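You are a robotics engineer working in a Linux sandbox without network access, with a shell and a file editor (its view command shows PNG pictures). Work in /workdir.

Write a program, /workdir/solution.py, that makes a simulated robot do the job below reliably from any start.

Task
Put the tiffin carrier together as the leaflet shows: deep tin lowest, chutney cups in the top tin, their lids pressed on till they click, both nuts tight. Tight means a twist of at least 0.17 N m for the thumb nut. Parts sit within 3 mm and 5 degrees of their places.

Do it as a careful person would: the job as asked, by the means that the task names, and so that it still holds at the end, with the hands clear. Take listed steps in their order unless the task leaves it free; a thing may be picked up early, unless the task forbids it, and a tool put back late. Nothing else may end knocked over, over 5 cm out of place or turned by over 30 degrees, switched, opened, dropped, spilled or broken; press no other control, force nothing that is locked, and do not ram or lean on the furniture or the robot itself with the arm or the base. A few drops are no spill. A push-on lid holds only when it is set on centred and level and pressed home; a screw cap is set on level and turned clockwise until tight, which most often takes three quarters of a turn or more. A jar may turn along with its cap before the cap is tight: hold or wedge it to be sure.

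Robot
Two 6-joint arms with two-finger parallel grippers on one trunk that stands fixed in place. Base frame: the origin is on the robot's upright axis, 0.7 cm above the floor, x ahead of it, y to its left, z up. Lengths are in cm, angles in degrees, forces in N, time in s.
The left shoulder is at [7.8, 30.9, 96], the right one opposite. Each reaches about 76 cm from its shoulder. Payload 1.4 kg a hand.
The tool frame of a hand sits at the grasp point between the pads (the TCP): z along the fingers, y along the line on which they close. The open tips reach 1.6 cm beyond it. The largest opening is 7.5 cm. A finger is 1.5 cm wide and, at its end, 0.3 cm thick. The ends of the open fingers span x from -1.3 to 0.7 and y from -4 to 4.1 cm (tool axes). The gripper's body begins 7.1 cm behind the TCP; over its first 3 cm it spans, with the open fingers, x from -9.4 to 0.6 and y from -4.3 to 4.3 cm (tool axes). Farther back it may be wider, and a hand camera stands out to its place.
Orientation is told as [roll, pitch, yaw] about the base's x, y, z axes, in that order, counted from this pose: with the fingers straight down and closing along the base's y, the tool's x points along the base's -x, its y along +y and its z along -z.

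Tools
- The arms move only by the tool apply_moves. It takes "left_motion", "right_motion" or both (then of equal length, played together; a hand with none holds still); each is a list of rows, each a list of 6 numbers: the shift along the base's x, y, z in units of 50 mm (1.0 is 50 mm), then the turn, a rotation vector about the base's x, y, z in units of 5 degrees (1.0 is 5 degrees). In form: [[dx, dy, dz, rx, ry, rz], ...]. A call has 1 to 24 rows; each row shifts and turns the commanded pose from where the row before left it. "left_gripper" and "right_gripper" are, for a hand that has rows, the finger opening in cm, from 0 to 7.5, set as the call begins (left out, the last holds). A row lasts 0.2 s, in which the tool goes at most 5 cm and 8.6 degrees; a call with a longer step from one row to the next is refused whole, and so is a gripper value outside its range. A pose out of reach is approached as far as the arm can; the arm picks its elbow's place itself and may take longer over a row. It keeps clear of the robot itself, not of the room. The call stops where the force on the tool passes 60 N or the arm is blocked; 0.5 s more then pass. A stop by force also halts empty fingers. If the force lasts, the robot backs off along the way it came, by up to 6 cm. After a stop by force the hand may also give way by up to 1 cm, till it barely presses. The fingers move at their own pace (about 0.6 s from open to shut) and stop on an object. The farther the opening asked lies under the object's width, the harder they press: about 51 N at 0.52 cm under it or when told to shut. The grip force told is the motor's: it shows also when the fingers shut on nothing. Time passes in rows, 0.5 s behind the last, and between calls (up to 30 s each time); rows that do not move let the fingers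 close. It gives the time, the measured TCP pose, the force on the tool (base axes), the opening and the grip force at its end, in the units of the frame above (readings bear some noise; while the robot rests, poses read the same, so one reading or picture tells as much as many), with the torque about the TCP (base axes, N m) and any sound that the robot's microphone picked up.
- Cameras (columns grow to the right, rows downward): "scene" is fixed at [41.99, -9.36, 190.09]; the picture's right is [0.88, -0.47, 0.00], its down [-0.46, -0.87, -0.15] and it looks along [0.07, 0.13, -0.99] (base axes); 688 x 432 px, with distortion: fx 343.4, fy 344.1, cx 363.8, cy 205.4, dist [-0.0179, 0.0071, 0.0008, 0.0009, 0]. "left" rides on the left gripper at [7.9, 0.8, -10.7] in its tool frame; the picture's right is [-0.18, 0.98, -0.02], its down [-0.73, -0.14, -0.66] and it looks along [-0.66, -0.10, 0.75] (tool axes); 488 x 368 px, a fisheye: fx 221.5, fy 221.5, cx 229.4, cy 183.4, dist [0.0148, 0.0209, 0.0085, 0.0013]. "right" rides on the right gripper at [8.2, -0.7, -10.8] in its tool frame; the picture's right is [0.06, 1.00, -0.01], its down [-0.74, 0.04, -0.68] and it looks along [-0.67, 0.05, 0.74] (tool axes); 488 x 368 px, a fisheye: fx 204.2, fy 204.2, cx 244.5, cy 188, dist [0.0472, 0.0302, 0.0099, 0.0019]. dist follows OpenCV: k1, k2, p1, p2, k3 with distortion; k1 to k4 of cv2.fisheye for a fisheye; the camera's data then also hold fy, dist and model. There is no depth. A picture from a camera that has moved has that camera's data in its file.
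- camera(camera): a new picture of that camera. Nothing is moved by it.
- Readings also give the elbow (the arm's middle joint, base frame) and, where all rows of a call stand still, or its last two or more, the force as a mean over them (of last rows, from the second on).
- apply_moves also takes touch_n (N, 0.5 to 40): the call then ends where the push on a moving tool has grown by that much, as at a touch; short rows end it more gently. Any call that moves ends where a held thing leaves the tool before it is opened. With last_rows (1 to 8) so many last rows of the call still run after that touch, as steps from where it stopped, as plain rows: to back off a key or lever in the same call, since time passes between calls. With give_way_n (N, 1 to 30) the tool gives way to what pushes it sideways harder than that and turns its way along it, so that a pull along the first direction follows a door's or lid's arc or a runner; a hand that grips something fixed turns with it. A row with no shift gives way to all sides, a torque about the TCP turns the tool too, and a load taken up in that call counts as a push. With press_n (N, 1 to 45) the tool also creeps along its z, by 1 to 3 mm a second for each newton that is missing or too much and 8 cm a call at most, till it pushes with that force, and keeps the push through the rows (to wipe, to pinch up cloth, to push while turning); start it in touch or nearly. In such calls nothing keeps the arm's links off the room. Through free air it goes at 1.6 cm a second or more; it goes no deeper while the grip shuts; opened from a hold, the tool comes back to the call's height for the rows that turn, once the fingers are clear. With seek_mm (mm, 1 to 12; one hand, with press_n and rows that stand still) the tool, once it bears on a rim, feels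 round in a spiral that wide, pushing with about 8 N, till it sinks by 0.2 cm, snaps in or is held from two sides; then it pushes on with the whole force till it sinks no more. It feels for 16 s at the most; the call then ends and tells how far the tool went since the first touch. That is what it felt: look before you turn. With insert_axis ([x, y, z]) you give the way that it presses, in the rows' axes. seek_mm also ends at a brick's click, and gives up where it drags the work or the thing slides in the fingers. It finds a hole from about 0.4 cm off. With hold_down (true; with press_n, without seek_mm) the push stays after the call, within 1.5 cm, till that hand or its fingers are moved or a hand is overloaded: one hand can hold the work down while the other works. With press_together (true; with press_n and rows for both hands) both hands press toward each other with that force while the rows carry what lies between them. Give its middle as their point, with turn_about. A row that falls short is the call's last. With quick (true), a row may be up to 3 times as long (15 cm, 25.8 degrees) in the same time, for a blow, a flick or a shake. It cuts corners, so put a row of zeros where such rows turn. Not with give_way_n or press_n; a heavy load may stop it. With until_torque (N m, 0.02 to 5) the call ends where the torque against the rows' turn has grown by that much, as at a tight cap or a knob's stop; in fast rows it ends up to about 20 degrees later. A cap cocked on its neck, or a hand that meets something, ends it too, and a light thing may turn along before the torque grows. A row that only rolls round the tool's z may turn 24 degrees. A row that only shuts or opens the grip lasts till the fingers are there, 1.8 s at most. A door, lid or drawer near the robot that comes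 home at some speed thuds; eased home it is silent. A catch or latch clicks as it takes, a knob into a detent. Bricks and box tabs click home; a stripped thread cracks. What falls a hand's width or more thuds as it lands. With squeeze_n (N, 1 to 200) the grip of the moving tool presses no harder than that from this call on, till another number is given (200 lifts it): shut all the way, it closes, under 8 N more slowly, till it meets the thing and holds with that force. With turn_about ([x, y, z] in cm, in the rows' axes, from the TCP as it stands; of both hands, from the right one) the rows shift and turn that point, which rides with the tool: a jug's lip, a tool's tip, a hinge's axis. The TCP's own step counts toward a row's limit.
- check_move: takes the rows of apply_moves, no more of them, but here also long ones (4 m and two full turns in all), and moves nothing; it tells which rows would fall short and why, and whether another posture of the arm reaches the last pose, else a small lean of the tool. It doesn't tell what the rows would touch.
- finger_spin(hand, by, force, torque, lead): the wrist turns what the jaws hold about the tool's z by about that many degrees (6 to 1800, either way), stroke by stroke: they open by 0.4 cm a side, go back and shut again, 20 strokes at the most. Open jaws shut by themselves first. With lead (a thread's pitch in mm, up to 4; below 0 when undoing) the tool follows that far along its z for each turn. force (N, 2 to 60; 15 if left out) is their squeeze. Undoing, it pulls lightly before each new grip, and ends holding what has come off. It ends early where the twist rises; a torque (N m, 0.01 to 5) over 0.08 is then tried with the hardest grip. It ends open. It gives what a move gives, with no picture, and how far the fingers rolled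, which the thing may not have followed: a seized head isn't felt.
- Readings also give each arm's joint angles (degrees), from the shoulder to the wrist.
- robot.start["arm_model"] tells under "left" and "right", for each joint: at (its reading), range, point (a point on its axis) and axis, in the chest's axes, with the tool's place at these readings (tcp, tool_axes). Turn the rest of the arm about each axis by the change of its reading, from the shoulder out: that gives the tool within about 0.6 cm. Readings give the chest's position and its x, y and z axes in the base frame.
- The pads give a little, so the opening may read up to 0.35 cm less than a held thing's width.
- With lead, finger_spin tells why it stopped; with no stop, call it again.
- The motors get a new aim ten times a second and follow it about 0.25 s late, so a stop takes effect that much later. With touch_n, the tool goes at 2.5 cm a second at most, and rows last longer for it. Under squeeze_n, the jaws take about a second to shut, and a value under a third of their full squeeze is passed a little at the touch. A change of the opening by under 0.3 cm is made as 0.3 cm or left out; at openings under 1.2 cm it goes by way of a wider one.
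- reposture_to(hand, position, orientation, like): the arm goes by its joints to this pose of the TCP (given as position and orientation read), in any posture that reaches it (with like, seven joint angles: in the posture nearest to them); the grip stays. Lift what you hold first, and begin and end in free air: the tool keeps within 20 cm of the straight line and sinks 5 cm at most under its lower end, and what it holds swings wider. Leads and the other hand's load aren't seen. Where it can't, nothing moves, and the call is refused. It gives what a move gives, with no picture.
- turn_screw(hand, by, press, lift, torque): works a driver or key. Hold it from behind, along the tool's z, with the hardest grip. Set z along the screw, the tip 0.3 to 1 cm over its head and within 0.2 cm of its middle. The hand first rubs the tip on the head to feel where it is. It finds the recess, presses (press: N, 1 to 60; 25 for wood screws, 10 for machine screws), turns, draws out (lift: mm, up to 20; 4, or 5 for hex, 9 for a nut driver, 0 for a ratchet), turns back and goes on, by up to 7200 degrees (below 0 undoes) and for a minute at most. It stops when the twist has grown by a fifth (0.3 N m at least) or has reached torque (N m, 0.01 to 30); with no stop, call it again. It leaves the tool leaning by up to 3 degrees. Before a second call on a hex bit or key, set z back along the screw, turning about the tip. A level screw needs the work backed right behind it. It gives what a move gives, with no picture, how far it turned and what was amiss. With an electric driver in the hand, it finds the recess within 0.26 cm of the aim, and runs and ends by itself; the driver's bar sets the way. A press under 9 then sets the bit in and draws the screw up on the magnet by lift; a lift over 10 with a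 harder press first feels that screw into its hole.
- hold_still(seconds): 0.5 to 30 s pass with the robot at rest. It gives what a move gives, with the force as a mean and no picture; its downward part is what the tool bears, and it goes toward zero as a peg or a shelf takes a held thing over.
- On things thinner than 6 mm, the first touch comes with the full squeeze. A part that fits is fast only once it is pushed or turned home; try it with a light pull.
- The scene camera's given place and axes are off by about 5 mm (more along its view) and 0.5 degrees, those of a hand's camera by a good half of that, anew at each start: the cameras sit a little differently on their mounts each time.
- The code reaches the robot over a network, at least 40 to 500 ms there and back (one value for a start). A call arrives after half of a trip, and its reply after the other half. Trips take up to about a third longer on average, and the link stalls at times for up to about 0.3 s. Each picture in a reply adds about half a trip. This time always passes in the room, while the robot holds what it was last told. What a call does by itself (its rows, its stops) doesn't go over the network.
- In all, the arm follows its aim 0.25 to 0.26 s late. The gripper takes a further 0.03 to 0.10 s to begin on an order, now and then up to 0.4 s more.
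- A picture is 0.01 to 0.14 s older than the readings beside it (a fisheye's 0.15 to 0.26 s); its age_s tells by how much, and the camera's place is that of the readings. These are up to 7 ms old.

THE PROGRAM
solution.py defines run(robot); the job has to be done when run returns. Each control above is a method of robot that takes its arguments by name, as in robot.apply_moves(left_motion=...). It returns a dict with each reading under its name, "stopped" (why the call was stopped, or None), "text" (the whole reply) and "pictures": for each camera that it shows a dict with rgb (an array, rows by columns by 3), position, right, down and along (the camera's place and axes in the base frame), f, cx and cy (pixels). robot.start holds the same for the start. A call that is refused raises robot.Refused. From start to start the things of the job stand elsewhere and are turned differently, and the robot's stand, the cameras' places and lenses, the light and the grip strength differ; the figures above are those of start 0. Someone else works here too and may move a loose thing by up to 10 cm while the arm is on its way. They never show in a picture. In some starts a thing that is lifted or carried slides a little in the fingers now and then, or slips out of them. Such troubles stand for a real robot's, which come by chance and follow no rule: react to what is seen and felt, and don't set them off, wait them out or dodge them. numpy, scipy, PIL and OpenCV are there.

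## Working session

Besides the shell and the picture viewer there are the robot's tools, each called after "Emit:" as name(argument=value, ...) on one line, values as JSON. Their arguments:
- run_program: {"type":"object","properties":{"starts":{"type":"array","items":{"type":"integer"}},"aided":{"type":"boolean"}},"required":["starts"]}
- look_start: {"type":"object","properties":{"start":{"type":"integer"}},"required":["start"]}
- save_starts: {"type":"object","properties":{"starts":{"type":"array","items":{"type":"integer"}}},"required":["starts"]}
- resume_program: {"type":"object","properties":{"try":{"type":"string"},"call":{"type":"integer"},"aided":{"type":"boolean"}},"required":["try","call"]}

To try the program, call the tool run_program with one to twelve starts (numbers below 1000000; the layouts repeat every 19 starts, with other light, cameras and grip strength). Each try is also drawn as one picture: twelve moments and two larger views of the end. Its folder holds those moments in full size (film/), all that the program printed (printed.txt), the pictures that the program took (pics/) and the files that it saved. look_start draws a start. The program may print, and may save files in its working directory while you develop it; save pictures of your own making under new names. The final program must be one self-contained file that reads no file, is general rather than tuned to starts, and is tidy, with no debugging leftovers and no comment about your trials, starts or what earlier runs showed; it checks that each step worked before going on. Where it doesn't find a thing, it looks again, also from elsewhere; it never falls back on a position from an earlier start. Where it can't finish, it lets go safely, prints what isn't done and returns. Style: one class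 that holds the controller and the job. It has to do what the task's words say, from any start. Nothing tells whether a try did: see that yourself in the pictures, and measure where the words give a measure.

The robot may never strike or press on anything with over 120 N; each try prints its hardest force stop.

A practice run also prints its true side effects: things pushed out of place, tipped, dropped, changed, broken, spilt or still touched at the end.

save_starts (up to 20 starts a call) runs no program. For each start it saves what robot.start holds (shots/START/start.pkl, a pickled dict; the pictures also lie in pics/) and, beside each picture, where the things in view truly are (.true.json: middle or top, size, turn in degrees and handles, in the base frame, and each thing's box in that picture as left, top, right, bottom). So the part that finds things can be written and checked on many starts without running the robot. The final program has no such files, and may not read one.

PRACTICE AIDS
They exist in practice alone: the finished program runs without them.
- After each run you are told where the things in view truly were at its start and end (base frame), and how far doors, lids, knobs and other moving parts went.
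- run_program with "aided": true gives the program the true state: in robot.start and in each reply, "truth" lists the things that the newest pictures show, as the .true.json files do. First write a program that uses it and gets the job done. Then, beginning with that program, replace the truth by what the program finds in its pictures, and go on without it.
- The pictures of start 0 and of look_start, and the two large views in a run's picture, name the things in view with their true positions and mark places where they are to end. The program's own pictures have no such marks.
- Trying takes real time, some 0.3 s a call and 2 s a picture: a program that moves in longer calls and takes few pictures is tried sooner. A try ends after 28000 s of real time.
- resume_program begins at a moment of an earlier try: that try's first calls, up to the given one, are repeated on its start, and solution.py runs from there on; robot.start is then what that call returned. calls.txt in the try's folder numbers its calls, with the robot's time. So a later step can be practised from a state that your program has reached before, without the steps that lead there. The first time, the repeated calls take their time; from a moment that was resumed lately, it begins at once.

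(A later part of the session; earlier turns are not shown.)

```bash
cd /workdir; cat src/h_handle.py
```

```text
    # ------------------------------------------------------------ picking up and putting down

    def rest_level(self, part):
        """Takes a part on even ground to be level if it seems nearly so; one at a board's edge may lean."""
        place = self.where(part)
        even = np.ptp(self.ground(arc(place[:3, 3], RADIUS[part.kind] + 0.4, 0.5)[0])) == 0
        if slant(place) < (2.5 if RADIUS[part.kind] > 5 else 16 * even):
            self.loosen(part, spreads(0, 0, slant(place), 0))
            self.assume(part, None, level(place[:3, 3], bearing(place[:3, 0])), spreads(9, 9, 0.3, 90))

    def sight(self, part, arm):
        """Tells whether a part is under the hand, and finds its pose there."""
        return self.follow(part, self.look([arm], but=part), STIRRED if RADIUS[part.kind] > 5 else TUMBLED)

    def approach(self, part, plan):
        """Brings a hand over a part. Tells whether the plan still holds for what it sees there."""
        place = self.where(part)
        self.park(self.other(plan.arm))
        self.set_fingers(plan.arm, plan.grasp.opening)
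        self.travel(plan.arm, shifted(place @ plan.grasp.tool, 6 * way_out(place @ plan.grasp.tool)))
        if not self.sight(part, plan.arm):
            self.find_again(part, plan.arm)
            return False
        return norm(gap(place, self.where(part)) * [1, 1, 1, 8, 8, 8]) < 1.2

    def pick(self, part, plan):
        """Takes up the part under the hand, and finds how it sits in the fingers. Tells whether it was still there."""
        arm = plan.arm

        def sink(height, within):
            tool = self.where(part) @ plan.grasp.tool
            arm.way_back = 4 * way_out(tool)
            return self.lower(arm, shifted(tool, height * way_out(tool)), 0, [FINGERTIP], within, way=way_out(tool))

        sink(3, 0.5)
        if self.sight(part, arm) is False:
            self.draw_back(arm)
            self.find_again(part, arm)
            return False
        self.rest_level(part)
        if sink(1.2, 0.25) < -0.45 or sink(0, 0.15) < -0.45:
            raise Trouble(f'the fingers do not get down around the {part.kind}')
        self.set_fingers(arm, 0, squeeze_n=GRIPS[part.kind][1])
        if not self.grips(arm, part):
            raise Trouble(f'the fingers missed the {part.kind}')
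        self.attach(part, arm)
        arm.load, arm.way_back, part.seat, part.askew = part, 4 * UP, None, False
        self.draw_back(arm)
        self.loosen(part, spreads(0.07, 0.07, 2, 3) * [1, 3, 1, 1, 1, 1], inverse(part.local) @ pose(UP))
        self.follow(part, self.look([arm]), TUMBLED)
        return True

    def grips(self, arm, part):
        width = GRIPS[part.kind][0]
        return abs(arm.width - width * self.scale) < min(0.75 * width, 0.25 + 0.1 * width)

    def check_load(self, arm, views):
        if not self.grips(arm, arm.load) or self.follow(arm.load, views, TUMBLED) is False:
            raise Trouble(f'the {arm.load.kind} has slipped in the {arm.name} hand')

    def holding_pose(self, arm, place, above=0.0):
        """The tool's pose that puts the load at or above a place."""
        return shifted(place @ inverse(arm.load.local), above * UP)

    def choose_goal(self, arm, goals, rise, caution=0.1):
        """The goal that suits the load best as it now sits in the fingers."""
        obstacles = self.obstacles([arm.load])
        costs = [self.ease(arm, self.holding_pose(arm, goal), arm.width + RELEASE, obstacles, rise, caution) for goal in goals]
        return goals[np.argmin(costs)] if min(costs) < math.inf else None

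    def release(self, arm, parent):
        """Lets go of the load where it rests, and draws the fingers up from it."""
        part = arm.load
        self.relax(arm)
        self.attach(part, parent)
        arm.load, arm.way_back = None, 3.5 * way_out(self.where(arm))
        self.loosen(part, spreads(0.12, 0.25, 1.5, 1))
        self.set_fingers(arm, max(1.3, arm.width + RELEASE))
        self.draw_back(arm)

    def evenness(self):
        """How far each cell is from a board's edge."""
        flat = (np.abs(self.wood) > 0.4) & (cv2.morphologyEx(np.sign(self.wood), cv2.MORPH_GRADIENT, np.ones((3, 3))) == 0)
        return CELL * cv2.distanceTransform(flat.astype(np.uint8), cv2.DIST_L2, 5)

    def free_places(self, part, wanted, shun=()):
        """Even spots with room for a part, those closest to all the wanted points first."""
        radius, carrier = RADIUS[part.kind], self.where(self.frame)[:3, 3]
        free = (self.evenness() > min(5.0, radius + 0.7)) & (self.inland > radius + 2) & (self.inland < 38 - radius)
        free &= norm((GRID - carrier)[..., :2]) < 48
        for other in self.parts:
            if other.parent is None and other is not part:
                free &= norm((GRID - self.where(other)[:3, 3])[..., :2]) > min(6.5, radius) + RADIUS[other.kind] + 1.5
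        for centre in shun:
            free &= norm((GRID - centre)[..., :2]) > radius + 13
        cost, places = np.max([norm((GRID - point)[..., :2]) for point in wanted], 0), []
        while free.any() and len(places) < 40:
            spot = GRID[free][cost[free].argmin()]
            places.append(spot + self.ground(spot) * UP)
            free &= norm(GRID - spot) > 3
        return places

    def put_aside(self, arm, wanted, shun=()):
        """Puts the load down on a free spot."""
        for place in self.free_places(arm.load, wanted, shun):
            goal = self.choose_goal(arm, all_round(place), 4, 1.0)
            if goal is not None:
                return self.set_down(arm, goal)
        raise Trouble(f'there is no room to put the {arm.load.kind} down')

    def set_down(self, arm, place):
        """Puts the load on the table or on a board."""
        part = arm.load
        self.travel(arm, self.holding_pose(arm, place, 4))
        self.check_load(arm, self.look([arm]))
        self.lower(arm, self.holding_pose(arm, place), 1.5, [part.local[:3, 3]], 0.3)
        self.release(arm, None)
        self.sight(part, arm)

    def plan_stopover(self, part, goals, rise):
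        """A plan that takes a part to a spot from which some hand can take it to one of the goals."""
        plans = []
        for place in self.free_places(part, [arm.foot for arm in self.arms]):
            onward = RADIUS[part.kind] > 5 or self.choose_grasp(part, level(place), goals, rise)
            plan = onward and self.choose_grasp(part, self.where(part), all_round(place), 4)
            onward = plan and self.choose_grasp(part, plan.goal, goals, rise)
            if onward:
                plan.cost += onward.cost
                plans.append(plan)
            if len(plans) == 3:
                break
        return min(plans, key=lambda plan: plan.cost, default=None)

    def fetch(self, parts, seats, rise):
        """Gets one of the parts into a hand that can take it to one of the seats, by way of the table
        if no single grasp will do. Returns that arm and that seat."""
        for _ in range(8):
            goals = [self.where(self.frame) @ seat for seat in seats]
            for part in parts:
                self.rest_level(part)
            plans = [self.choose_grasp(part, self.where(part), goals, rise) for part in parts]
            direct = any(plans)
            if not direct:
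                plans = [self.plan_stopover(part, goals, rise) for part in parts]
            if not any(plans):
                raise Trouble(f'no hand can take the {parts[0].kind} to its place')
            plan = min(filter(None, plans), key=lambda plan: plan.cost)
            if self.approach(plan.part, plan) and self.pick(plan.part, plan):
                goal = self.choose_goal(plan.arm, goals if direct else all_round(plan.goal[:3, 3]), rise if direct else 4)
                if goal is None:
                    self.put_aside(plan.arm, [self.where(plan.part)[:3, 3]])
                elif direct:
                    return plan.arm, seats[[each is goal for each in goals].index(True)]
                else:
                    self.set_down(plan.arm, plan.goal if RADIUS[plan.part.kind] > 5 else goal)
        raise Trouble(f'the {parts[0].kind} cannot be got hold of')

    def relocate(self, part, choices):
        """Moves a part to the first of the choices that a hand can take it to. Each is a list of poses.
        Tells whether there was one."""
        for _ in range(4):
            self.rest_level(part)
            plan = next(filter(None, (self.choose_grasp(part, self.where(part), goals, 4) for goals in choices)), None)
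            if plan and self.approach(part, plan) and self.pick(part, plan):
                self.set_down(plan.arm, plan.goal)
                return True
        return False

    # ------------------------------------------------------------ fitting parts on

    def check_carrier(self, views):
        for part in self.family(self.frame)[1:]:
            self.loosen(part, np.sqrt(np.maximum(0, PLAY ** 2 - self.covariance[part.ids, part.ids])))
        if not self.follow(self.frame, views, SLID):
            raise Trouble('the carrier is not where it was')

    def check_both(self, arm):
        """Looks at the load and at the carrier with both hands' cameras."""
        views = self.look([arm, self.other(arm)])
        self.check_load(arm, views)
        self.check_carrier(views)

    def nearest(self, kind, place):
        """The part of this kind on the carrier that is closest to a place in the frame's axes."""
        return min((part for part in self.family(self.frame) if part.kind == kind),
                   key=lambda part: norm(part.local[:3, 3] - place))

    def seat_of(self, part):
        """Where a part belongs on the carrier. A cup's lid goes wherever its cup stands."""
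        seat = part.seat
        if part.kind == 'cup lid':
            seat = pose(carry(self.nearest('cup', seat[:3, 3]).local, self.scale * CAP.rest * UP), seat[:3, :3])
        return self.where(self.frame) @ seat

    def seat_error(self, part):
        """How far the part's worst point is from its seat: sideways and upward."""
        marks = self.scale * MARKS[part.kind]
        errors = carry(inverse(self.seat_of(part)) @ self.where(part), marks) - marks
        return norm(errors[:, :2]).max(), errors[:, 2].max()

    def insert(self, arm, entry, hover):
        """Lowers the load to its seat on the carrier, through the opening that it meets `entry` above the seat.
        Wherever it stays caught on the way it is lifted, looked at again and tried anew."""
        part, clicks, watcher = arm.load, self.clicks, self.other(arm)
        threaded = RADIUS[part.kind] > 5
        # Far down on the rods, a tin finds the rest of its way by itself.
        most_across, least_up, most_up = ENTERED.get(part.kind, (0.8, -9, np.clip(entry - 1.6, 0.35, 1.2)))

        def above(height, offset=np.eye(4)):
            return self.holding_pose(arm, self.seat_of(part) @ offset, height)

        def spots():
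            return carry(part.local, self.scale * MARKS[part.kind])

        self.travel(arm, above(hover))
        catch = entry
        for attempt in range(8):
            if attempt % 3 == 0:
                spot = min(carry(above(entry), spots()), key=lambda spot: norm(spot - watcher.foot))
                self.watch(watcher, spot + (0 if threaded else HEIGHT[part.kind] + 0.7) * UP,
                           [above(hover), above(entry), above(0)], (0, 45, -45)[attempt // 3])
                self.check_both(arm)
            if catch == entry:
                self.lower(arm, above(entry + 1.1), 0, spots(), 0.2)
                self.check_both(arm)
            offset = level(0.09 * math.sqrt(max(0, attempt - 1)) * heading(137.5 * attempt), (0, 0, 2, -2)[attempt % 4])
            if self.lower(arm, above(catch, offset), min(2.4, catch + 0.15), spots(), 0.07, shakes=SHAKES) > 2.3:
                self.lower(arm, above(0), 0.15, spots(), 0.3, guided=entry, shakes=SHAKES[1:2])
            self.relax(arm)
            views = self.look(self.arms)
            self.check_carrier(views)
            self.follow(part, views, STIRRED if threaded else STIRRED[:2])
            across, up = self.seat_error(part)
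            if self.clicks > clicks or across < most_across and least_up < up < most_up:
                return
            catch = up if across < 0.4 and up < entry - 0.9 else entry
            self.glide(arm, shifted(self.where(arm), (catch + (1.7 if catch == entry else 1.0) - up) * UP), 0.5)
        raise Trouble(f'the {part.kind} does not go into its place')

    def seated(self, part, views):
        """Tells whether the pictures show a part in its seat on the carrier. A cup's lid may yet lean on the cup."""
        if self.follow(part, views, TUMBLED) is False or self.seat_error(part)[1] < -0.8:
            self.forget(part)
            raise Trouble(f'the {part.kind} is not to be seen on the carrier')
        across, up = self.seat_error(part)
        leeway = 1.6 if part.kind == 'cup lid' else 1.0
        return across < 0.4 and up < 0.35 * leeway and slant(part.local) < 8 * leeway

    def mount(self, kind, seats, entry, hover):
        """Sets a part of this kind into one of the seats, which differ only in their yaw. Returns that part."""
        parts = [part for part in self.kit if part.kind == kind]
        there = [part for part in parts if part.parent is self.frame and norm(part.seat[:3, 3] - seats[0][:3, 3]) < 1.5]
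        if there and (there[0].fast or self.seated(there[0], self.look_at(there[0])) and not there[0].askew):
            return there[0]
        arm, seat = self.fetch(there or [part for part in parts if part.parent is None], seats, max(3, hover - 0.7))
        part, clicks = arm.load, self.clicks
        part.seat = seat
        self.insert(arm, entry, hover)
        self.release(arm, self.frame)
        part.fast = kind == 'cup lid' and self.clicks > clicks
        self.glide(arm, self.within_reach(arm, shifted(self.where(arm), 3 * UP), 0.5), 1.5)
        views = self.look(self.arms)
        self.check_carrier(views)
        if not self.seated(part, views):
            raise Trouble(f'the {kind} does not sit right')
        return part

    def look_at(self, part):
        """A close picture of a part on the carrier."""
        top = carry(self.where(part), HEIGHT[part.kind] * UP)
        arm = min(self.arms, key=lambda arm: norm(top - arm.foot))
        self.clear_hands()
        self.watch(arm, top)
        views = self.look([arm])
        self.check_carrier(views)
        return views
```

```bash
cd /workdir; cat src/i_press.py src/j_screw.py src/k_job.py src/z_run.py
```

```text
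    # ------------------------------------------------------------ pressing the cups' lids on

    def plan_press(self, lid):
        """The arm, and its tool's pose on the lid, that press hardest for a given lead of the command."""
        top, obstacles = carry(self.where(lid), self.scale * HEIGHT[lid.kind] * UP), self.obstacles([lid])
        best = Record(cost=math.inf)
        for arm, aside, tilt in itertools.product(self.arms, range(-45, 46, 15), range(0, 55, 3)):
            tool = hand_pose(top, bearing(top - arm.foot) + aside, tilt)
            tool = tool @ pose([-min(FINGER_BACK, 0.1 + tilt / 15), 0, -FINGERTIP[2]])
            cost = 0.3 * self.ease(arm, tool, 0, obstacles, 3)
            if cost < best.cost:
                cost += strain(lead(arm, joint_angles(arm, tool)[0], -30 * UP, top)) * 8
                if cost < best.cost:
                    best = Record(cost=cost, arm=arm, tool=shifted(tool, -self.where(lid)[:3, 3]))
        if best.cost == math.inf:
            raise Trouble('no hand reaches a cup lid to press it')
        return best.arm, best.tool

    def press(self, lid):
        """Presses a lid with shut fingertips, ever harder, until it clicks or the arm can do no more."""
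        arm, offset = self.plan_press(lid)

        def above(height):
            return shifted(offset, self.where(lid)[:3, 3] + height * UP)

        self.park(self.other(arm))
        self.set_fingers(arm, 0, squeeze_n=200)
        self.travel(arm, above(3))
        self.check_carrier(self.look([arm]))
        clicks, arm.way_back = self.clicks, 4 * UP
        self.lower(arm, above(0.2), 0.25, [FINGERTIP], 0.15)
        base, angles, aims = arm.reading, arm.angles, []
        try:
            for force in np.arange(2.5, 48, 2.5):
                step = lead(arm, angles, -force * UP, carry(base, FINGERTIP))
                slid = norm((carry(arm.reading, FINGERTIP) - carry(base, FINGERTIP))[:2])
                if self.clicks > clicks or strain(step) > 1 or slid > 1.5:
                    break
                aims.append(advanced(base, step))
                self.send(arm, aims[-1:], 1.0)
            self.send(arm, aims[::-1] + [base], 2.5)
        except Trouble:  # the jolt of a stiff lid going home stops the arm
            self.relax(arm)
        lid.fast = self.clicks > clicks
        self.draw_back(arm)
        self.loosen(lid, spreads(0.05, 0.15, 1, 0))

    # ------------------------------------------------------------ turning the nuts

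    def plan_stroke(self, arm, nut, screens):
        """The tool's poses along the widest clockwise stroke, in the frame's axes and counted from the nut."""
        centre, obstacles = self.where(nut)[:3, 3], self.obstacles([nut])
        tip = centre + (self.scale * HEIGHT['nut'] - 0.85) * UP
        points, best, best_worth = self.surface(arm, NUT_OPENING), [], -math.inf
        shanks = points[points[:, 2] < 0]  # these must not brush the handle, which would jump off the other rod
        for tilt in TILTS:
            stroke = []
            for azimuth in bearing(centre - arm.foot) + np.arange(90, -91, -STROKE_STEP):
                tool = tip_pose(tip, azimuth, tilt)
                free = (self.spare(arm, tool) > 5 and self.clearance(carry(tool, shanks), obstacles, HANDLE_GAP) >= HANDLE_GAP
                        and self.clearance(carry(tool, points[::4]), screens, HAND_GAP) >= HAND_GAP)
                stroke = stroke + [inverse(self.nut_axes(nut)) @ tool] if free else []
                worth = min(len(stroke), 47) - tilt / 3
                if len(stroke) > 12 and worth > best_worth:
                    best, best_worth = stroke[-47:], worth
        if not best:
            raise Trouble('there is no room to turn a nut')
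        return best[1 - len(best) % 2:]

    def nut_axes(self, nut):
        return self.where(self.frame) @ pose(nut.local[:3, 3])

    def rod(self, arm, z):
        """A point of the rod on an arm's side, in the frame's axes."""
        return self.scale * np.array([math.copysign(SPAN, -arm.mirror * self.where(self.frame)[1, 0]), 0, z])

    def plan_hold(self, arm, screens):
        """The tool's pose, in the frame's axes, at a tin's lug on the arm's side and far from the screens."""
        frame, obstacles, best = self.where(self.frame), self.surroundings(arm)[:-2], None
        for tin, aside, tilt in itertools.product(TINS[:2], range(-24, 25, 6), (50, 57, 65, 75)):
            lug = carry(frame, self.rod(arm, STACK[tin] + MARKS[tin][0, 2] - 0.1))
            tool = hand_pose(lug, bearing(frame[:3, 3] - lug) + aside, tilt) @ pose([0.15, 0, -0.95])
            if min(self.spare(arm, tool), self.spare(arm, tool @ pose(-4 * UP))) > 5:
                points = carry(tool, self.surface(arm, LUG_OPENING))
                room = self.clearance(points, obstacles, 1)
                cost = (aside / 12) ** 2 + 0.3 / (room + 0.01) + np.mean([20 / (self.clearance(points, [each], 10) + 0.1)
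                                                                          for each in screens])
                if room > 0.03 and (best is None or cost < best[0]):
                    best = cost, inverse(frame) @ tool
        if best is None:
            raise Trouble('no hand can hold the carrier')
        return best[1]

    def hold_carrier(self, arm, screens):
        """Takes the carrier by a lug, and turns it square to the robot."""
        hold = self.plan_hold(arm, screens)
        self.set_fingers(arm, LUG_OPENING)
        self.travel(arm, self.where(self.frame) @ hold @ pose(-4 * UP))
        arm.way_back = -4.5 * self.where(arm)[:3, 2]
        for back in (2.2, 1.0, 0.0):
            if back:
                self.check_carrier(self.look([arm]))
            self.home_in(arm, self.where(self.frame) @ hold @ pose(-back * UP))
        self.set_fingers(arm, 0, squeeze_n=200)
        if abs(arm.width - 2 * TIN.lug) > 0.45:
            raise Trouble('the fingers missed the lug')
        frame = self.where(self.frame)
        askew = wrapped(bearing(frame[:3, 3]) - bearing(frame[:3, 1]), 180)
        if abs(askew) > 6:
            self.glide(arm, frame @ level([0, 0, 0], askew) @ inverse(frame) @ self.where(arm), 0.3)
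            self.relax(arm)
            self.frame.local = self.frame.local @ level([0, 0, 0], 0.7 * askew)
        self.check_carrier(self.look([arm]))

    def let_go(self, arm):
        """Frees a hand that holds on to something fixed."""
        self.relax(arm)
        self.set_fingers(arm, min(7.5, arm.width + 1.0))
        self.draw_back(arm)

    def twist(self, arm, centre):
        """The torque that a nut at this place puts up against being screwed down."""
        return (arm.moment + np.cross(self.where(arm)[:3, 3] - centre, arm.force) / 100)[2]

    def feel_stroke(self, arm, nut, aims, centre):
        """Turns a nut step by step until it is tight. Returns how many of the aims that took."""
        twists, done = nut.twists, 0
        while not nut.fast and done < len(aims) - (1 if twists[-1] > SNUG else 7):
            steps = 1 if twists[-1] > SNUG else 3
            self.send(arm, aims[done + 1:done + steps + 1])
            done += steps
            twists.append(self.twist(arm, centre))
            nut.fast = min(twists[-2:]) > TIGHT or sum(twists[-40:]) > 40 * SLIPPING
        return done

    def screw(self, arm, nut, turns):
        """Screws down a nut until it has made so many turns or is tight, while the other hand holds the carrier."""
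        holder = self.other(arm)
        if nut.fast or nut.turned >= turns:
            return
        nut.twists = [0.0]
        self.clear_hands()
        self.hold_carrier(holder, [obstacle(self.nut_axes(nut) @ tool, hand_tubes(NUT_OPENING, arm.mount))
                                   for tool in self.plan_stroke(arm, nut, [])[::6]])
        stroke = self.plan_stroke(arm, nut, self.surroundings(arm)[-2:])
        done = len(stroke) // 2
        self.set_fingers(arm, NUT_OPENING)
        self.travel(arm, self.within_reach(arm, shifted(self.nut_axes(nut) @ stroke[done], 3 * UP)))
        arm.way_back = 3 * UP
        views = self.look(self.arms)
        self.check_carrier(views)
        if not self.seated(nut, views):
            raise Trouble('a nut is off its rod')
        axes = home = self.nut_axes(nut)
        for height in (1.2, 0):
            self.home_in(arm, shifted(axes @ stroke[done], height * UP), 0.2)
        for _ in range(60):
            self.aim_anew(arm)
            self.send(arm, [self.reading_for(arm, shifted(axes @ tool, 0.15 * UP)) for tool in stroke[:done + 1:2][::-1]])
            self.check_carrier(self.look([arm]))
            axes = self.nut_axes(nut)
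            self.home_in(arm, axes @ stroke[0], 0.2)
            # Each stroke drags the carrier a little, so it also leads it back.
            homeward = np.linspace(0, 0.6, len(stroke))[:, None] * (home - axes)[:3, 3] * [1, 1, 0]
            aims = [self.reading_for(arm, shifted(axes @ tool, back - 0.1 * UP)) for tool, back in zip(stroke, homeward)]
            if nut.turned < FREE_TURNS:
                self.set_fingers(arm, 0, squeeze_n=20)
                self.send(arm, aims[2::2])
                done = len(aims) - 1
            else:
                self.set_fingers(arm, 0, squeeze_n=200)
                done = self.feel_stroke(arm, nut, aims, axes[:3, 3])
            if not self.grips(arm, nut):
                nut.fast = False
                raise Trouble('the fingers slipped off a nut')
            nut.turned += done * STROKE_STEP / 360
            sunk = np.clip(PITCH * done * STROKE_STEP / 360, 0, max(0.0, nut.local[2, 3] - self.scale * STACK['nut']))
            nut.local = shifted(nut.local, -sunk * UP)
            if nut.fast or nut.turned >= turns:
                break
            self.relax(arm)
            self.set_fingers(arm, NUT_OPENING)
        else:
            raise Trouble('a nut does not get tight')
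        self.loosen(nut, spreads(0, 0.15, 0, 0))
        self.relax(holder)
        self.let_go(arm)
        self.let_go(holder)
        self.check_carrier(self.look(self.arms))

    # ------------------------------------------------------------ the job

    def place_frame(self):
        """Stands the frame near the robot and square to it, where the arms press hardest and have most room to turn."""
        even = self.evenness() * (self.wood < 0)
        free = (even > 6.8) & (self.inland > 9.5) & (self.inland < 30)
        for side in (SPAN, -SPAN):
            free &= on_grid(even, GRID + [0, side, 0]) > 2.2
        for part in self.kit[1:]:
            if RADIUS[part.kind] > 5:
                free &= norm((GRID - self.where(part)[:3, 3])[..., :2]) > 17
        here = self.where(self.frame)[:3, 3] * [1, 1, 0]
        spot = min([here, *GRID[free]], key=lambda spot: norm((spot - HANDY) * [1, 0.4, 0]))
        if norm(spot - here) < 3:
            return
        for part in self.kit[1:]:
            if RADIUS[part.kind] < 5 and norm((self.where(part)[:3, 3] - spot)[:2]) < 13.5:
                places = self.free_places(part, [spot + [4, -14, 0]], [spot, here])
                if not self.relocate(part, [all_round(place) for place in places]):
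                    return
        self.relocate(self.frame, [[level(spot + self.table * UP, bearing(spot) + side) for side in (90, -90)]])
        place = self.where(self.frame)
        self.assume(self.frame, None, level([*place[:2, 3], self.table], bearing(place[:3, 0])), spreads(9, 0.15, 0.15, 90))

    def thread(self, kind):
        """Lowers a tin, the tiffin's lid or the handle over the rods."""
        seats = all_round(self.scale * STACK[kind] * UP, 180)
        if kind == 'top tin':  # one ring for a cup goes toward the robot
            seats = [min(seats, key=lambda seat: carry(self.where(self.frame) @ seat, seat_places()[2])[0])]
        free = HEIGHT['frame'] - STACK[kind]
        self.mount(kind, seats, self.scale * (free - MARKS[kind][0, 2] + 0.2), self.scale * free + 2.2)

    def cup_place(self, index):
        tin = self.kit[KIT.index('top tin')]
        return carry(tin.local, self.scale * (seat_places()[index] + TIN.floor * UP))

    def put_cup(self, index):
        self.mount('cup', all_round(self.cup_place(index)), 0.55, 6.3)

    def close_cup(self, index):
        place = self.nearest('cup', self.cup_place(index)).local[:3, 3] + self.scale * CAP.rest * UP
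        lid = self.mount('cup lid', all_round(place, 7.5), 0.62, 3.9)
        if not lid.fast:
            self.press(lid)
        if not lid.fast:
            lid.askew = True
            raise Trouble('a cup lid does not click')

    def start_nut(self, arm, turns):
        self.screw(arm, self.mount('nut', all_round(self.rod(arm, NUT.rest)), 0.6, 2.5), turns)

    def tighten_nut(self, arm):
        nut = self.nearest('nut', self.rod(arm, 0))
        nut.fast = False
        self.screw(arm, nut, math.inf)

    def inspect(self):
        """Makes sure that the handle lies over both rods, under both nuts."""
        for nut in self.kit[-2:]:
            views = self.look_at(nut)
            for part in (self.kit[KIT.index('handle')], nut):
                if not self.seated(part, views):
                    raise Trouble(f'the {part.kind} does not sit right')

    def empty_hands(self):
        """Gets both hands free, and puts down what they hold."""
        for arm in self.arms:
            if arm.load and not self.grips(arm, arm.load):
                self.forget(arm.load)
                arm.load = None
            if arm.way_back is not None and not arm.load:
                self.let_go(arm)
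        for arm in self.arms:
            if arm.load:
                self.draw_back(arm)
                self.park(self.other(arm))
                self.put_aside(arm, [self.where(arm.load)[:3, 3], arm.foot + [30, 0, 0]])
        self.clear_hands()

    def attempt(self, step):
        """Does a step, and after a mishap sorts things out and tries again. Tells whether it got done."""
        for count in range(6):
            try:
                if count:
                    self.empty_hands()
                    self.survey()
                step()
                return True
            except (Trouble, self.robot.Refused) as trouble:
                print(f'Setback: {trouble}')
        return False

    def assemble(self):
        steps = [('finding the parts', self.survey), ('placing the frame', self.place_frame)]
        steps += [(kind, partial(self.thread, kind)) for kind in TINS]
        steps += [(f'cup {3 - index}', partial(self.put_cup, index)) for index in (2, 1, 0)]
        steps += [(f'lid of cup {3 - index}', partial(self.close_cup, index)) for index in (2, 1, 0)]
        steps += [(kind, partial(self.thread, kind)) for kind in ('tiffin lid', 'handle')]
        # A nut that is driven home alone levers the handle up, so the first one is only run down.
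        steps += [('left nut', partial(self.start_nut, self.left, FREE_TURNS)),
                  ('right nut', partial(self.start_nut, self.right, math.inf))]
        steps += [(f'tightening the {arm.name} nut', partial(self.tighten_nut, arm)) for arm in self.arms]
        steps += [('the last check', self.inspect)]
        while steps and self.attempt(steps[0][1]):
            steps.pop(0)
        self.attempt(self.empty_hands)
        print('Not done: ' + ', '.join(name for name, _ in steps) if steps else 'The tiffin carrier is put together.')


def run(robot):
    TiffinAssembler(robot).assemble()
```

```bash
cd /workdir; cat src/b_shapes.py; cat dev/x17.py; cat dev/tail.py
```

```text
# ---------------------------------------------------------------- shapes of the parts and of the hand

SPAN = 6.95  # from the carrier's axis to a rod
TINS = ('deep tin', 'shallow tin', 'top tin')
LUGGED = TINS + ('tiffin lid',)
KIT = ('frame', 'top tin', 'tiffin lid', 'deep tin', 'shallow tin', 'handle') + 3 * ('cup lid',) + 3 * ('cup',) + 2 * ('nut',)
HEIGHT = {'frame': 16.0, 'deep tin': 5.6, 'shallow tin': 3.85, 'top tin': 5.0, 'tiffin lid': 2.48,
          'handle': 4.93, 'cup': 3.1, 'cup lid': 0.87, 'nut': 1.35}
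# How high each part sits on the finished carrier.
STACK = {'deep tin': 0.95, 'shallow tin': 6.17, 'top tin': 9.67, 'tiffin lid': 14.1, 'handle': 14.87, 'nut': 15.2}
FRAME = Record(disc=5.8, top=1.27, rod=0.275, tab=1.14, tab_end=8.0, tab_top=0.3)
TIN = Record(rim=5.86, mouth=5.64, wall=5.76, foot=0.5, band=1.57, floor=0.7, lug_drop=0.78, lug=0.81, hole=0.37)
SEAT = Record(out=3.17, inner=2.03, outer=2.25, top=1.12)
LID = Record(rim=5.84, top=0.78, dish=4.33, dish_top=0.72, lug=0.85, lug_top=0.77, knob=0.9, plug=5.55)
HANDLE = Record(tab_top=0.32, half=1.01, hole=0.35, post=3.45, post_half=0.72, bar=0.68, bar_level=4.22)
CUP = Record(rim=1.95, mouth=1.78, wall=1.9)
CAP = Record(rim=2.13, foot=2.13, rest=2.58)
NUT = Record(head=1.2, neck=0.5, boss=0.68, hole=0.37, rest=15.7)
# The points by which a part is lined up: the holes for the rods, or else its middle.
MARKS = {kind: np.array([[SPAN, 0, z], [-SPAN, 0, z]]) for kind, z in (
    *((tin, HEIGHT[tin] - TIN.lug_drop) for tin in TINS), ('tiffin lid', LID.lug_top), ('handle', HANDLE.tab_top))}
MARKS.update({kind: np.zeros((1, 3)) for kind in ('cup', 'cup lid', 'nut')})
# How wide a part is where it is held, and how hard it is squeezed.
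GRIPS = {**dict.fromkeys(TINS, (0.27, 200)), 'frame': (0.5, 200), 'tiffin lid': (1.9, 200), 'handle': (1.5, 200),
         'cup': (3.8, 28), 'cup lid': (4.1, 14), 'nut': (2.4, 25)}
# How far from its seat a small part may seem once it has gone in: sideways, at the lowest and at the highest.
ENTERED = {'cup': (0.5, -9, 0.25), 'cup lid': (0.7, -9, 0.25), 'nut': (0.45, -0.18, 0.19)}
TILTS = (0, 10, 18, 25, 31, 37, 43, 49, 54)  # by which the fingers may point forward
NUT_OPENING, LUG_OPENING = 3.7, 2.6
PITCH = 0.1
FREE_TURNS = 4.0  # that a nut makes before it can meet the handle
STROKE_STEP = 3
# Twists as the arm feels them, in N m. They include its friction, and leave a margin over the 0.17 asked for.
SNUG, SLIPPING, TIGHT = 0.18, 0.27, 0.37
HAND_GAP, HANDLE_GAP = 4.0, 0.9  # that the hand at a nut keeps from the other hand and from the handle
# Pairs of to-and-fro strokes that free a part which has caught: x, y and yaw in its own axes.
SHAKES = (((0, 0.3, 2.5), (0, -0.3, 2.5)), ((0.5, 0, 0), (0, 0.5, 0)), ((0.35, 0.35, 1.5), (0.35, -0.35, 1.5)))
RELEASE = 0.7  # by how much the fingers open to let go
# Cross-sections of a finger, as its z, its thickness and the x of its far edge.
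FINGER = np.array([(1.55, 0.2, -0.55), (-1.4, 0.66, -2.9), (-5.13, 2.22, -5.9), (-6.4, 2.38, -7.0)])
FINGER_BACK = 0.74
FINGERTIP = np.array([0.3, 0, 1.55])


def arc(centre, radius, step, sign=0, middle=0.0, half=180.0):
    """Points and tangents of a level arc. Sign 1 tells that its inside is brighter, -1 its outside."""
    count = max(4, round(2 * half * DEG * round(radius, 1) / step))
    out = heading(middle + half * ((2 * np.arange(count) + 1) / count - 1))
    return np.asarray(centre) + radius * out, np.cross(UP, out), sign, 1.0


def line(start, end, step):
    start, run = np.array(start, float), np.subtract(end, start)
    count = max(2, round(round(float(norm(run)), 1) / step))
    return start + np.outer((np.arange(count) + 0.5) / count, run), np.tile(unit(run), (count, 1)), 0, 1.0


def flanks(start, end, radius, eye, step):
    """The two lines that bound a cylinder, seen from the eye."""
    start, end = np.array(start, float), np.array(end, float)
    axis = unit(end - start)
    sight = eye - start - axis * ((eye - start) @ axis)
    near = min(0.9, radius / norm(sight))
    offsets = [radius * unit(near * unit(sight) + side * math.sqrt(1 - near ** 2) * np.cross(axis, unit(sight)))
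               for side in (1, -1)]
    return [line(start + offset, end + offset, step) for offset in offsets]


def faint(edges, trust=0.35):
    """Marks edges that often fail to show, as where steel mirrors what lies around it."""
    return [(*edge[:3], trust) for edge in edges]


def seat_places():
    return SEAT.out * heading([30, 150, 270])


def outline(kind, eye, step):
    """The edges that a part may show to an eye, in the part's own axes."""
    facing, top = bearing(eye), HEIGHT[kind]
    sidelong = eye[2] - top < 0.22 * norm(eye)

    def rim(radius, z, sign=0):
        return arc([0, 0, z], radius, step, sign)

    def brim(outer, inner):
        """A bright ring, which from afar or from the side shows as a single edge."""
        if step > 0.42 or sidelong:
            return [arc([0, 0, top], (3 * outer + inner) / 4, step if sidelong else step / 2)]
        return [rim(outer, top, 1), rim(inner, top, -1)]

    def foot(radius, z, half=60):
        return arc([0, 0, z], radius, step, 0, facing, half)

    def wall(radius, low, high):
        return flanks([0, 0, low], [0, 0, high], radius, eye, step)

    def lugs(z, radius, hole, half=115):
        return [edge for side in (1, -1) for edge in (
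            arc([side * SPAN, 0, z], radius, 0.6 * step, 0, 90 - 90 * side, half),
            arc([side * SPAN, 0, z], hole, 0.6 * step))]

    if kind == 'frame':
        edges = [rim(FRAME.disc, FRAME.top)] + faint([foot(FRAME.disc, 0, 50)])
        for side in (1, -1):
            x, z = side * SPAN, FRAME.tab_top
            edges += flanks([x, 0, 1.2], [x, 0, 12], FRAME.rod, eye, 1.5 * step)
            edges += flanks([x, 0, 12], [x, 0, top - 0.1], FRAME.rod, eye, 0.7 * step)
            edges += [arc([x, 0, top], 0.8 * FRAME.rod, step, 0, bearing([x, 0, 0] - eye), 40),
                      line([side * FRAME.tab_end, -0.6, z], [side * FRAME.tab_end, 0.6, z], step)]
            edges += [line([side * 6, y, z], [side * 7.5, y, z], step) for y in (FRAME.tab, -FRAME.tab)]
        return edges
    if kind in TINS:
        edges = brim(TIN.rim, TIN.mouth) + lugs(top - TIN.lug_drop, TIN.lug, TIN.hole)
        edges += faint([foot(TIN.rim, top - TIN.band), arc([0, 0, 0.85], TIN.mouth, 2 * step, 0, facing + 180, 100)])
        edges += faint([foot(TIN.wall, TIN.foot)], 0.5) + wall(TIN.wall, 0.7, top - TIN.band) + wall(TIN.rim, top - 1.4, top - 0.2)
        if kind == 'top tin':
            edges += faint([arc(seat + z * UP, radius, step, sign, bearing(eye - seat) + side, 85)
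                            for seat in seat_places() for radius, z, sign, side in (
                                (SEAT.inner, SEAT.top, 1, 0), (SEAT.outer, TIN.floor, -1, 0),
                                (SEAT.inner, TIN.floor, 1, 180), (SEAT.outer, SEAT.top, -1, 180))])
        return edges
    if kind == 'tiffin lid':
        edges = [rim(LID.knob, top)] + wall(LID.knob, 1.5, top - 0.15) + lugs(LID.lug_top, LID.lug, TIN.hole)
        if eye[2] - LID.top < 0.1 * norm(eye):
            return edges + [arc(LID.top * UP, LID.rim, 2 * step), foot(LID.plug, 0)] + wall(LID.plug, 0, 0.5)
        return edges + [rim(LID.rim, LID.top), rim(LID.dish, LID.dish_top)]
    if kind == 'handle':
        z = HANDLE.tab_top
        edges = lugs(z, HANDLE.half, HANDLE.hole, 90)
        edges += flanks([-3.2, 0, HANDLE.bar_level], [3.2, 0, HANDLE.bar_level], HANDLE.bar, eye, step)
        for side, flank in itertools.product((1, -1), repeat=2):
            x, y = side * HANDLE.post, flank * HANDLE.post_half
            edges += [line([side * 3.7, flank * HANDLE.half, z], [side * 6.3, flank * HANDLE.half, z], step),
                      line([x, y, 0.5], [x, y, top - 0.2], step), line([x, 0, top], [x, y, top], step)]
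        return edges
    if kind == 'cup':
        return brim(CUP.rim, CUP.mouth) + faint([foot(CUP.wall, 0)] + wall(CUP.wall, 0.2, top - 0.3), 0.6)
    if kind == 'cup lid':
        return [rim(CAP.rim, top), foot(CAP.foot, 0, 70)] + wall(CAP.foot, 0.1, top - 0.1)
    return ([rim(NUT.head - 0.04, top), foot(NUT.head, NUT.neck, 70), rim(NUT.hole, top), foot(NUT.boss, 0)]
            + wall(NUT.head, NUT.neck, top))


def hallmark(kind):
    """The level edges by which a part is first noticed from above: its rim, or the handle's bar."""
    edges = outline(kind, 1000 * UP, 0.1)
    return edges[4:6] if kind == 'handle' else edges[:1]


def solids(kind):
    """A part as upright tubes: x, y, inner radius, outer radius, lowest z and highest z."""
    top = HEIGHT[kind]

    def pair(x, *tube):
        return [(x, 0, *tube), (-x, 0, *tube)]

    if kind == 'frame':
        tubes = [(0, 0, 0, 5.7, 0, 1.0)] + pair(SPAN, 0, FRAME.rod, 0, top) + pair(SPAN, 0, 1.05, 0, 0.25)
    elif kind in TINS:
        tubes = [(0, 0, TIN.mouth, 5.74, TIN.foot, top - 0.03), (0, 0, 0, 5.4, 0, 0.55)]
        tubes += pair(SPAN, 0.4, 0.75, top - 1, top - 0.85)
    elif kind == 'tiffin lid':
        tubes = [(0, 0, 0, 5.7, 0, 0.65), (0, 0, 0, 0.8, 0.65, top - 0.05)] + pair(SPAN, 0.4, 0.75, 0.6, 0.72)
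    elif kind == 'handle':
        tubes = [(x, 0, 0, 0.55, 3.7, 4.75) for x in np.linspace(-3, 3, 9)]
        tubes += [(x, y, 0, 0.15, 0, 4.8) for x in (3.45, -3.45) for y in (-0.5, -0.25, 0, 0.25, 0.5)]
        tubes += pair(4.5, 0, 0.9, 0, 0.25) + pair(5.7, 0, 0.9, 0, 0.25) + pair(SPAN, 0.4, 0.9, 0, 0.25)
    elif kind == 'cup':
        tubes = [(0, 0, 1.8, 1.87, 0, top - 0.03), (0, 0, 0, 1.8, 0, 0.1)]
    elif kind == 'cup lid':
        tubes = [(0, 0, 0, 2.08, 0, top - 0.05)]
    else:
        tubes = [(0, 0, 0, 1.17, NUT.neck, top - 0.03), (0, 0, 0, NUT.boss, 0, NUT.neck)]
    return np.array(tubes, float)


def skin(x, y, _, outer, low, high):
    """Points all over the outside of a tube."""
    return np.vstack([arc([x, y, z], outer, 0.6)[0] for z in np.linspace(low, high, 1 + round(high - low))])


SOLIDS = {kind: solids(kind) for kind in HEIGHT}
SKINS = {kind: [skin(*tube) for tube in tubes] for kind, tubes in SOLIDS.items()}
RADIUS = {kind: np.max(norm(tubes[:, :2]) + tubes[:, 3]) for kind, tubes in SOLIDS.items()}


def hidden(points, eye, tubes):
    """Which points lie behind the tubes, seen from the eye."""
    sight = (eye - points)[:, None]
    start = points[:, None, :2] - tubes[:, :2]
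    skip = 0.2 / norm(sight)
    inner, outer, low, high = tubes[:, 2:].T
    square, along = np.sum(sight[..., :2] ** 2, -1) + 1e-9, np.sum(start * sight[..., :2], -1)
    root = along ** 2 - square * (np.sum(start ** 2, -1) - outer ** 2)
    result = False
    for side in (1, -1):
        reach = (side * np.sqrt(root.clip(0)) - along) / square
        z = points[:, 2:] + reach * sight[..., 2]
        result = result | (root > 0) & (reach > skip) & (reach < 1) & (z > low) & (z < high)
    reach = (high - points[:, 2:]) / (sight[..., 2] + 1e-9)
    radius = norm(start + reach[..., None] * sight[..., :2])
    return np.any(result | (reach > skip) & (reach < 1) & (radius >= inner) & (radius < outer), 1)


def distance_to(points, tubes):
    """How far each point is from the nearest tube."""
    inner, outer, low, high = tubes[:, 2:].T
    radius = np.hypot(points[:, :1] - tubes[:, 0], points[:, 1:2] - tubes[:, 1])
    sideways = np.maximum(radius - outer, inner - radius).clip(0)
    upright = np.maximum(points[:, 2:] - high, low - points[:, 2:]).clip(0)
    return np.hypot(sideways, upright).min(1)


def obstacle(frame, tubes):
    """Tubes at a pose, with a ball around them."""
    low, high = tubes[:, 4].min(), tubes[:, 5].max()
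    radius = math.hypot((high - low) / 2, np.max(norm(tubes[:, :2]) + tubes[:, 3]))
    return inverse(frame), tubes, carry(frame, (low + high) / 2 * UP), radius


def finger_outline(width, eye):
    """The fingers' edges as their own camera sees them, in the tool's axes."""
    edges = []
    for side in (1, -1):
        back = [[FINGER_BACK, side * (width / 2 + y), z] for y, z in ((0.22, 1.05), (0.66, -1.4), (2.22, -5.13))]
        edges += [line(start, end, 0.25) for start, end in zip(back, back[1:])]
        edges.append(line([FINGER_BACK, side * width / 2, 1.3], [FINGER_BACK, side * (width / 2 + 0.15), 1.3], 1))
        if width > 3.5 and width / 2 - side * eye[1] > 1:
            edges.append(line([-1.2, side * (width / 2 - 0.05), 0.43], [-4.9, side * (width / 2 + 0.17), -3.63], 0.3))
    return edges


def hand_blocks(width, mount):
    """The hand as blocks in the tool's axes, each given by its corners, indexed along its three sides."""
    def box(xs, ys, zs):
        return np.array(list(itertools.product(xs, ys, zs)), float).reshape(2, 2, 2, 3)

    blocks = [np.array([[[[x, side * (width / 2 + y), z] for y in (0, thick)] for x in (FINGER_BACK, far)]
                        for z, thick, far in sections])
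              for side in (1, -1) for sections in zip(FINGER, FINGER[1:])]
    blocks += [box((-9.4, 0.7), (-4.4, 4.4), (-6.6, -10)), box((-7.6, -1.2), (-3.2, 3.2), (-10, -20)),
               box((-9.5, 0.7), (-5.2, 5.2), (-18, -30))]
    camera = carry(mount, box((-1.3, 1.3), (-1.3, 1.3), (-2.4, 0.2)))
    stalk = box((0, 1), (-0.5, 0.5), (-0.5, 0.5))
    stalk[0] += [-1.5, 0, -12.2]
    stalk[1] += camera.mean((0, 1, 2)) - [1, 0, 0]
    return blocks + [camera, stalk]


def hand_tubes(width, mount):
    """The hand and its wrist, more roughly, as tubes along the tool's z."""
    tubes = [(x, side * (width / 2 + y), 0, radius, low, high) for side in (1, -1) for x, y, radius, low, high in (
        (-0.3, 0.1, 0.9, -1, 1.6), (-1.2, 0.3, 1.7, -3.5, -1), (-2.5, 0.6, 3.0, -6.6, -3.5))]
    x, y, z = mount[:3, 3]
    return np.array(tubes + [(-4.4, 0, 0, 6.0, -10, -6.6), (-4.4, 0, 0, 4.0, -14, -10), (-4.4, 0, 0, 6.5, -28, -14),
                             (x + 0.7, y, 0, 1.8, z - 2.5, z + 1), (x / 2, y, 0, x / 2, z - 2, z - 0.5)])


def block_surface(corners, spacing):
    """Points on the faces of a block."""
    counts = [2 + int(norm(np.diff(corners, axis=axis)).max() / spacing) for axis in range(3)]
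    weights = [np.linspace([1, 0], [0, 1], count) for count in counts]
    outside = np.ones(counts, bool)
    outside[1:-1, 1:-1, 1:-1] = False
    return np.einsum('ai,bj,ck,ijkd->abcd', *weights, corners)[outside]




def run(robot):
    main(robot, lambda d: d.assemble())


# ================================================================= development only
import pickle, time, os, traceback
np.set_printoptions(precision=2, suppress=True, linewidth=170)
KIND = {'tiffin frame': 'frame', 'deep tiffin tin': 'deep tin', 'shallow tiffin tin': 'shallow tin', 'top tiffin tin': 'top tin',
        'tiffin lid': 'tiffin lid', 'tiffin handle': 'handle', 'chutney cup': 'cup', 'cup lid': 'cup lid', 'thumb nut': 'nut'}


class Proxy:
    def __init__(s, robot):
        s._r = robot; s.start = robot.start; s.Refused = getattr(robot, 'Refused', Exception); s.log = [('start', {}, robot.start)]; s.truth = robot.start.get('truth')

    def __getattr__(s, name):
        def call(**kw):
            rep = getattr(s._r, name)(**kw)
            s.log.append((name, kw, {**rep, 'pictures': {c: {**p, 'rgb': None} for c, p in rep.get('pictures', {}).items()}}))
            odd = [l for l in rep['text'].split('\n') if not l.startswith(('left', 'right', 'chest', 'time_s', 'truth', 'stops so far'))] if name != 'camera' else []
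            if odd or rep.get('stopped'): print('[%d]  !!' % (len(s.log) - 1), rep.get('stopped'), ' | '.join(odd)[:400])
            if 'truth' in rep: s.truth = rep['truth']
            return rep
        return call


def overlay(self, view, sc=2):
    im = cv2.resize(view.rgb, None, fx=sc, fy=sc, interpolation=cv2.INTER_CUBIC)
    for k, f in getattr(view, 'fits', {}).items():
        if not f: continue
        for p, a in zip(f.pixels, f.agreement):
            c = tuple(np.round((p + .5) * sc - .5).astype(int).tolist())
            cv2.circle(im, c, 1, (0, 0, 255) if a > .4 else (255, 0, 0), -1)
        c = np.round(f.pixels.mean(0) * sc).astype(int).tolist()
        cv2.putText(im, '%.2f/%d' % (f.share, f.surprise), tuple(c), 0, .45, (255, 0, 255), 1)
    e = cv2.morphologyEx(np.isfinite(view.depth).astype(np.uint8), cv2.MORPH_GRADIENT, np.ones((2, 2)))
    im[cv2.resize(e, None, fx=sc, fy=sc, interpolation=cv2.INTER_NEAREST) > 0] = (255, 255, 0)
    return im


class Dev(TiffinAssembler):
    save_overlays = True; stage = None

    def say(self, *a):
        print('[%d]' % (len(self.robot.log) - 1), *a)

    def take_picture(self, arm=None):
        v = TiffinAssembler.take_picture(self, arm); v.i = len(self.robot.log) - 1; v.fits = {}
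        self.flush(); self.pending = getattr(self, 'pending', []) + [v]
        return v

    def flush(self, keep=3):
        p = getattr(self, 'pending', [])
        while len(p) > keep:
            v = p.pop(0)
            if self.save_overlays: cv2.imwrite('ov_%04d.jpg' % v.i, overlay(self, v)[..., ::-1], [1, 85])

    def match(self, view, part):
        f = TiffinAssembler.match(self, view, part)
        if hasattr(view, 'fits'):
            o = view.fits.get(part.key)
            if not o or (f and f.share > o.share): view.fits[part.key] = f
        return f

    def study(self, views, parts, *a):
        r = TiffinAssembler.study(self, views, parts, *a); self.shares = getattr(self, 'shares', []) + ['%.2f/%d' % r]
        return r

    def follow(self, part, views, slacks):
        self.shares = []; a = self.where(part); r = TiffinAssembler.follow(self, part, views, slacks); e = gap(a, self.where(part))
        self.say('    follow', part.kind, *self.shares, 'moved', e[:3], (e[3:] / DEG).round(1), '' if r else 'HIDDEN' if r is None else 'FAILED')
        return r

    def checkpoint(self, name):
        self.send(self.left, [], rest=1)
        for a in self.arms: a.surfaces = {}
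        state = {k: v for k, v in vars(self).items() if k not in ('robot', 'pending', 'count', 'last')}
        pickle.dump(state, open('cp_%s.pkl' % name, 'wb')); self.say('CHECKPOINT', name)

    def lower(self, arm, touch, depth, spots, within, **k):
        n = len(self.robot.log); r = TiffinAssembler.lower(self, arm, touch, depth, spots, within, **k)
        self.say('    lower %.2f of %.2f in %d calls' % (r, depth, len(self.robot.log) - n), 'miss', (carry(self.where(arm), spots) - carry(touch, spots))[:, :2].ravel(), 'lag', gap(arm.aim, arm.reading)[:3])
        return r

    def seat_error(self, part):
        r = TiffinAssembler.seat_error(self, part); self.say('  seat error', part.kind, np.array(r), 'z/s %.2f' % ((inverse(self.where(self.frame)) @ self.where(part))[2, 3] / self.scale)); self.report([part, self.frame]); return r

    def shake(self, arm, strokes):
        a = self.where(arm.load); TiffinAssembler.shake(self, arm, strokes); self.say('    shake', gap(a, self.where(arm.load))[:3])

    def find_lugs(self, part, views):
        a = part.local; TiffinAssembler.find_lugs(self, part, views)
        if a is not part.local: self.say('LUGS', part.kind, gap(a, part.local)[5] / DEG)

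    def find_detour(self, arm, start, target, margin):
        t = time.time(); r = TiffinAssembler.find_detour(self, arm, start, target, margin); self.say('DETOUR', margin, bool(r), '%.0fs' % (time.time() - t)); return r

    def hold_carrier(self, arm, screens):
        TiffinAssembler.hold_carrier(self, arm, screens); self.say('  held', arm.name, 'tilt %.0f z %.1f' % (180 - slant(self.where(arm)), self.where(arm)[2, 3] - self.table)); self.report([self.frame])

    def plan_stroke(self, arm, nut, screens):
        r = TiffinAssembler.plan_stroke(self, arm, nut, screens); self.say('  plan stroke', 3 * len(r) - 3, 'tilt %.0f' % (180 - slant(r[0]))); return r

    def set_fingers(self, arm, opening, *a, **k):
        TiffinAssembler.set_fingers(self, arm, opening, *a, **k)
        if opening == 0: self.say('  shut', arm.width, arm.grip)

    def choose_grasp(self, part, *a, **k):
        t = time.time(); p = TiffinAssembler.choose_grasp(self, part, *a, **k)
        self.say('plan', part.kind, part.key, p and '%s cost %.1f tilt %d' % (p.arm.name, p.cost, 180 - slant(p.grasp.tool)), '%.1fs' % (time.time() - t)); return p

    def from_truth(self):
        for t in self.robot.truth:
            if t['name'] not in KIND: continue
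            k = KIND[t['name']]
            z = t['centre'][2] - HEIGHT[k] / 2
            small = k in ('cup', 'cup lid', 'nut')
            p = [p for p in self.kit if p.kind == k and p not in self.parts][0]; self.parts.append(p); self.put(p, None, level([*t['centre'][:2], z], t['yaw']), spreads(.3, .3, 5 if small or t['tilt'] else .15 if k == 'frame' else 1, 0 if small else 2))

    def find_again(self, part, arm):
        self.say('FIND AGAIN', part.kind); TiffinAssembler.find_again(self, part, arm); self.report([part])

    def discover(self, part, views):
        TiffinAssembler.discover(self, part, views); self.say('  discover', part.kind, part in self.parts and self.where(part)[:3, 3])

    def twist(self, arm, centre):
        t = TiffinAssembler.twist(self, arm, centre); self.tw = getattr(self, 'tw', []) + [t]; return t

    def feel_stroke(self, arm, nut, *a):
        self.tw = []; r = TiffinAssembler.feel_stroke(self, arm, nut, *a); self.say('  stroke %.2f' % nut.turned, r, np.array(self.tw), 'w', arm.width); return r

    def attempt(self, step):
        self.count = getattr(self, 'count', 0) + 1
        if self.stage is not None and self.count <= int(self.stage): return True
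        if self.count > getattr(self, 'last', 99): return True
        self.say('STEP', self.count, getattr(step, 'func', step).__name__, [getattr(a, 'name', a) for a in getattr(step, 'args', ())], 't=%.0f' % [e[2]['time_s'] for e in self.robot.log if 'time_s' in e[2]][-1])
        r = TiffinAssembler.attempt(self, step)
        if r: self.checkpoint('%02d' % self.count)
        return r

    def find(self, kind):
        return [p for p in self.parts if p.kind == kind]

    def report(self, parts=None):
        for p in (parts or self.parts) if self.robot.truth else ():
            T = self.where(p); c = carry(T, [0, 0, HEIGHT[p.kind] * self.scale / 2])
            ts = [t for t in self.robot.truth if KIND.get(t['name']) == p.kind]
            if not ts: continue
            t = min(ts, key=lambda t: norm(c - t['centre']))
            self.say('%-11s' % p.kind, 'true', t['centre'], t['yaw'], t['tilt'], 'err', c - t['centre'], 'yaw %.1f tilt %.1f' % (wrapped(bearing(T[:3, 0]) - t['yaw'], 180), slant(T)))


def main(robot, body):
    """prints go to out.txt, only a short tail is shown"""
    import io, contextlib
    r = Proxy(robot); buf = io.StringIO(); t = time.time()
    with contextlib.redirect_stdout(buf):
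        if robot.start['time_s'] > 1:
            import glob
            def off(f): return sum(norm(a.reading[:3, 3] - r.start[a.name + '_position']) for a in pickle.load(open(f, 'rb'))['arms'])
            f = min(sorted(glob.glob('/workdir/runs/*/cp_*.pkl'))[-400:], key=off)
            d = Dev.__new__(Dev); vars(d).update(pickle.load(open(f, 'rb'))); d.robot = r; d.stage = f.split('cp_')[1][:-4]; d.say('resumed', f, off(f))
            for a in d.arms: d.read_arm(a, r.start)
        else: d = Dev(r)
        try: body(d)
        except Exception: traceback.print_exc(file=buf)
        d.flush(0); d.say('real %.0f s, cpu %.0f s' % (time.time() - t, time.process_time()))
    open('out.txt', 'w').write(buf.getvalue()); print(buf.getvalue()[-150:])
    pickle.dump(r.log, open('log.pkl', 'wb'))
```

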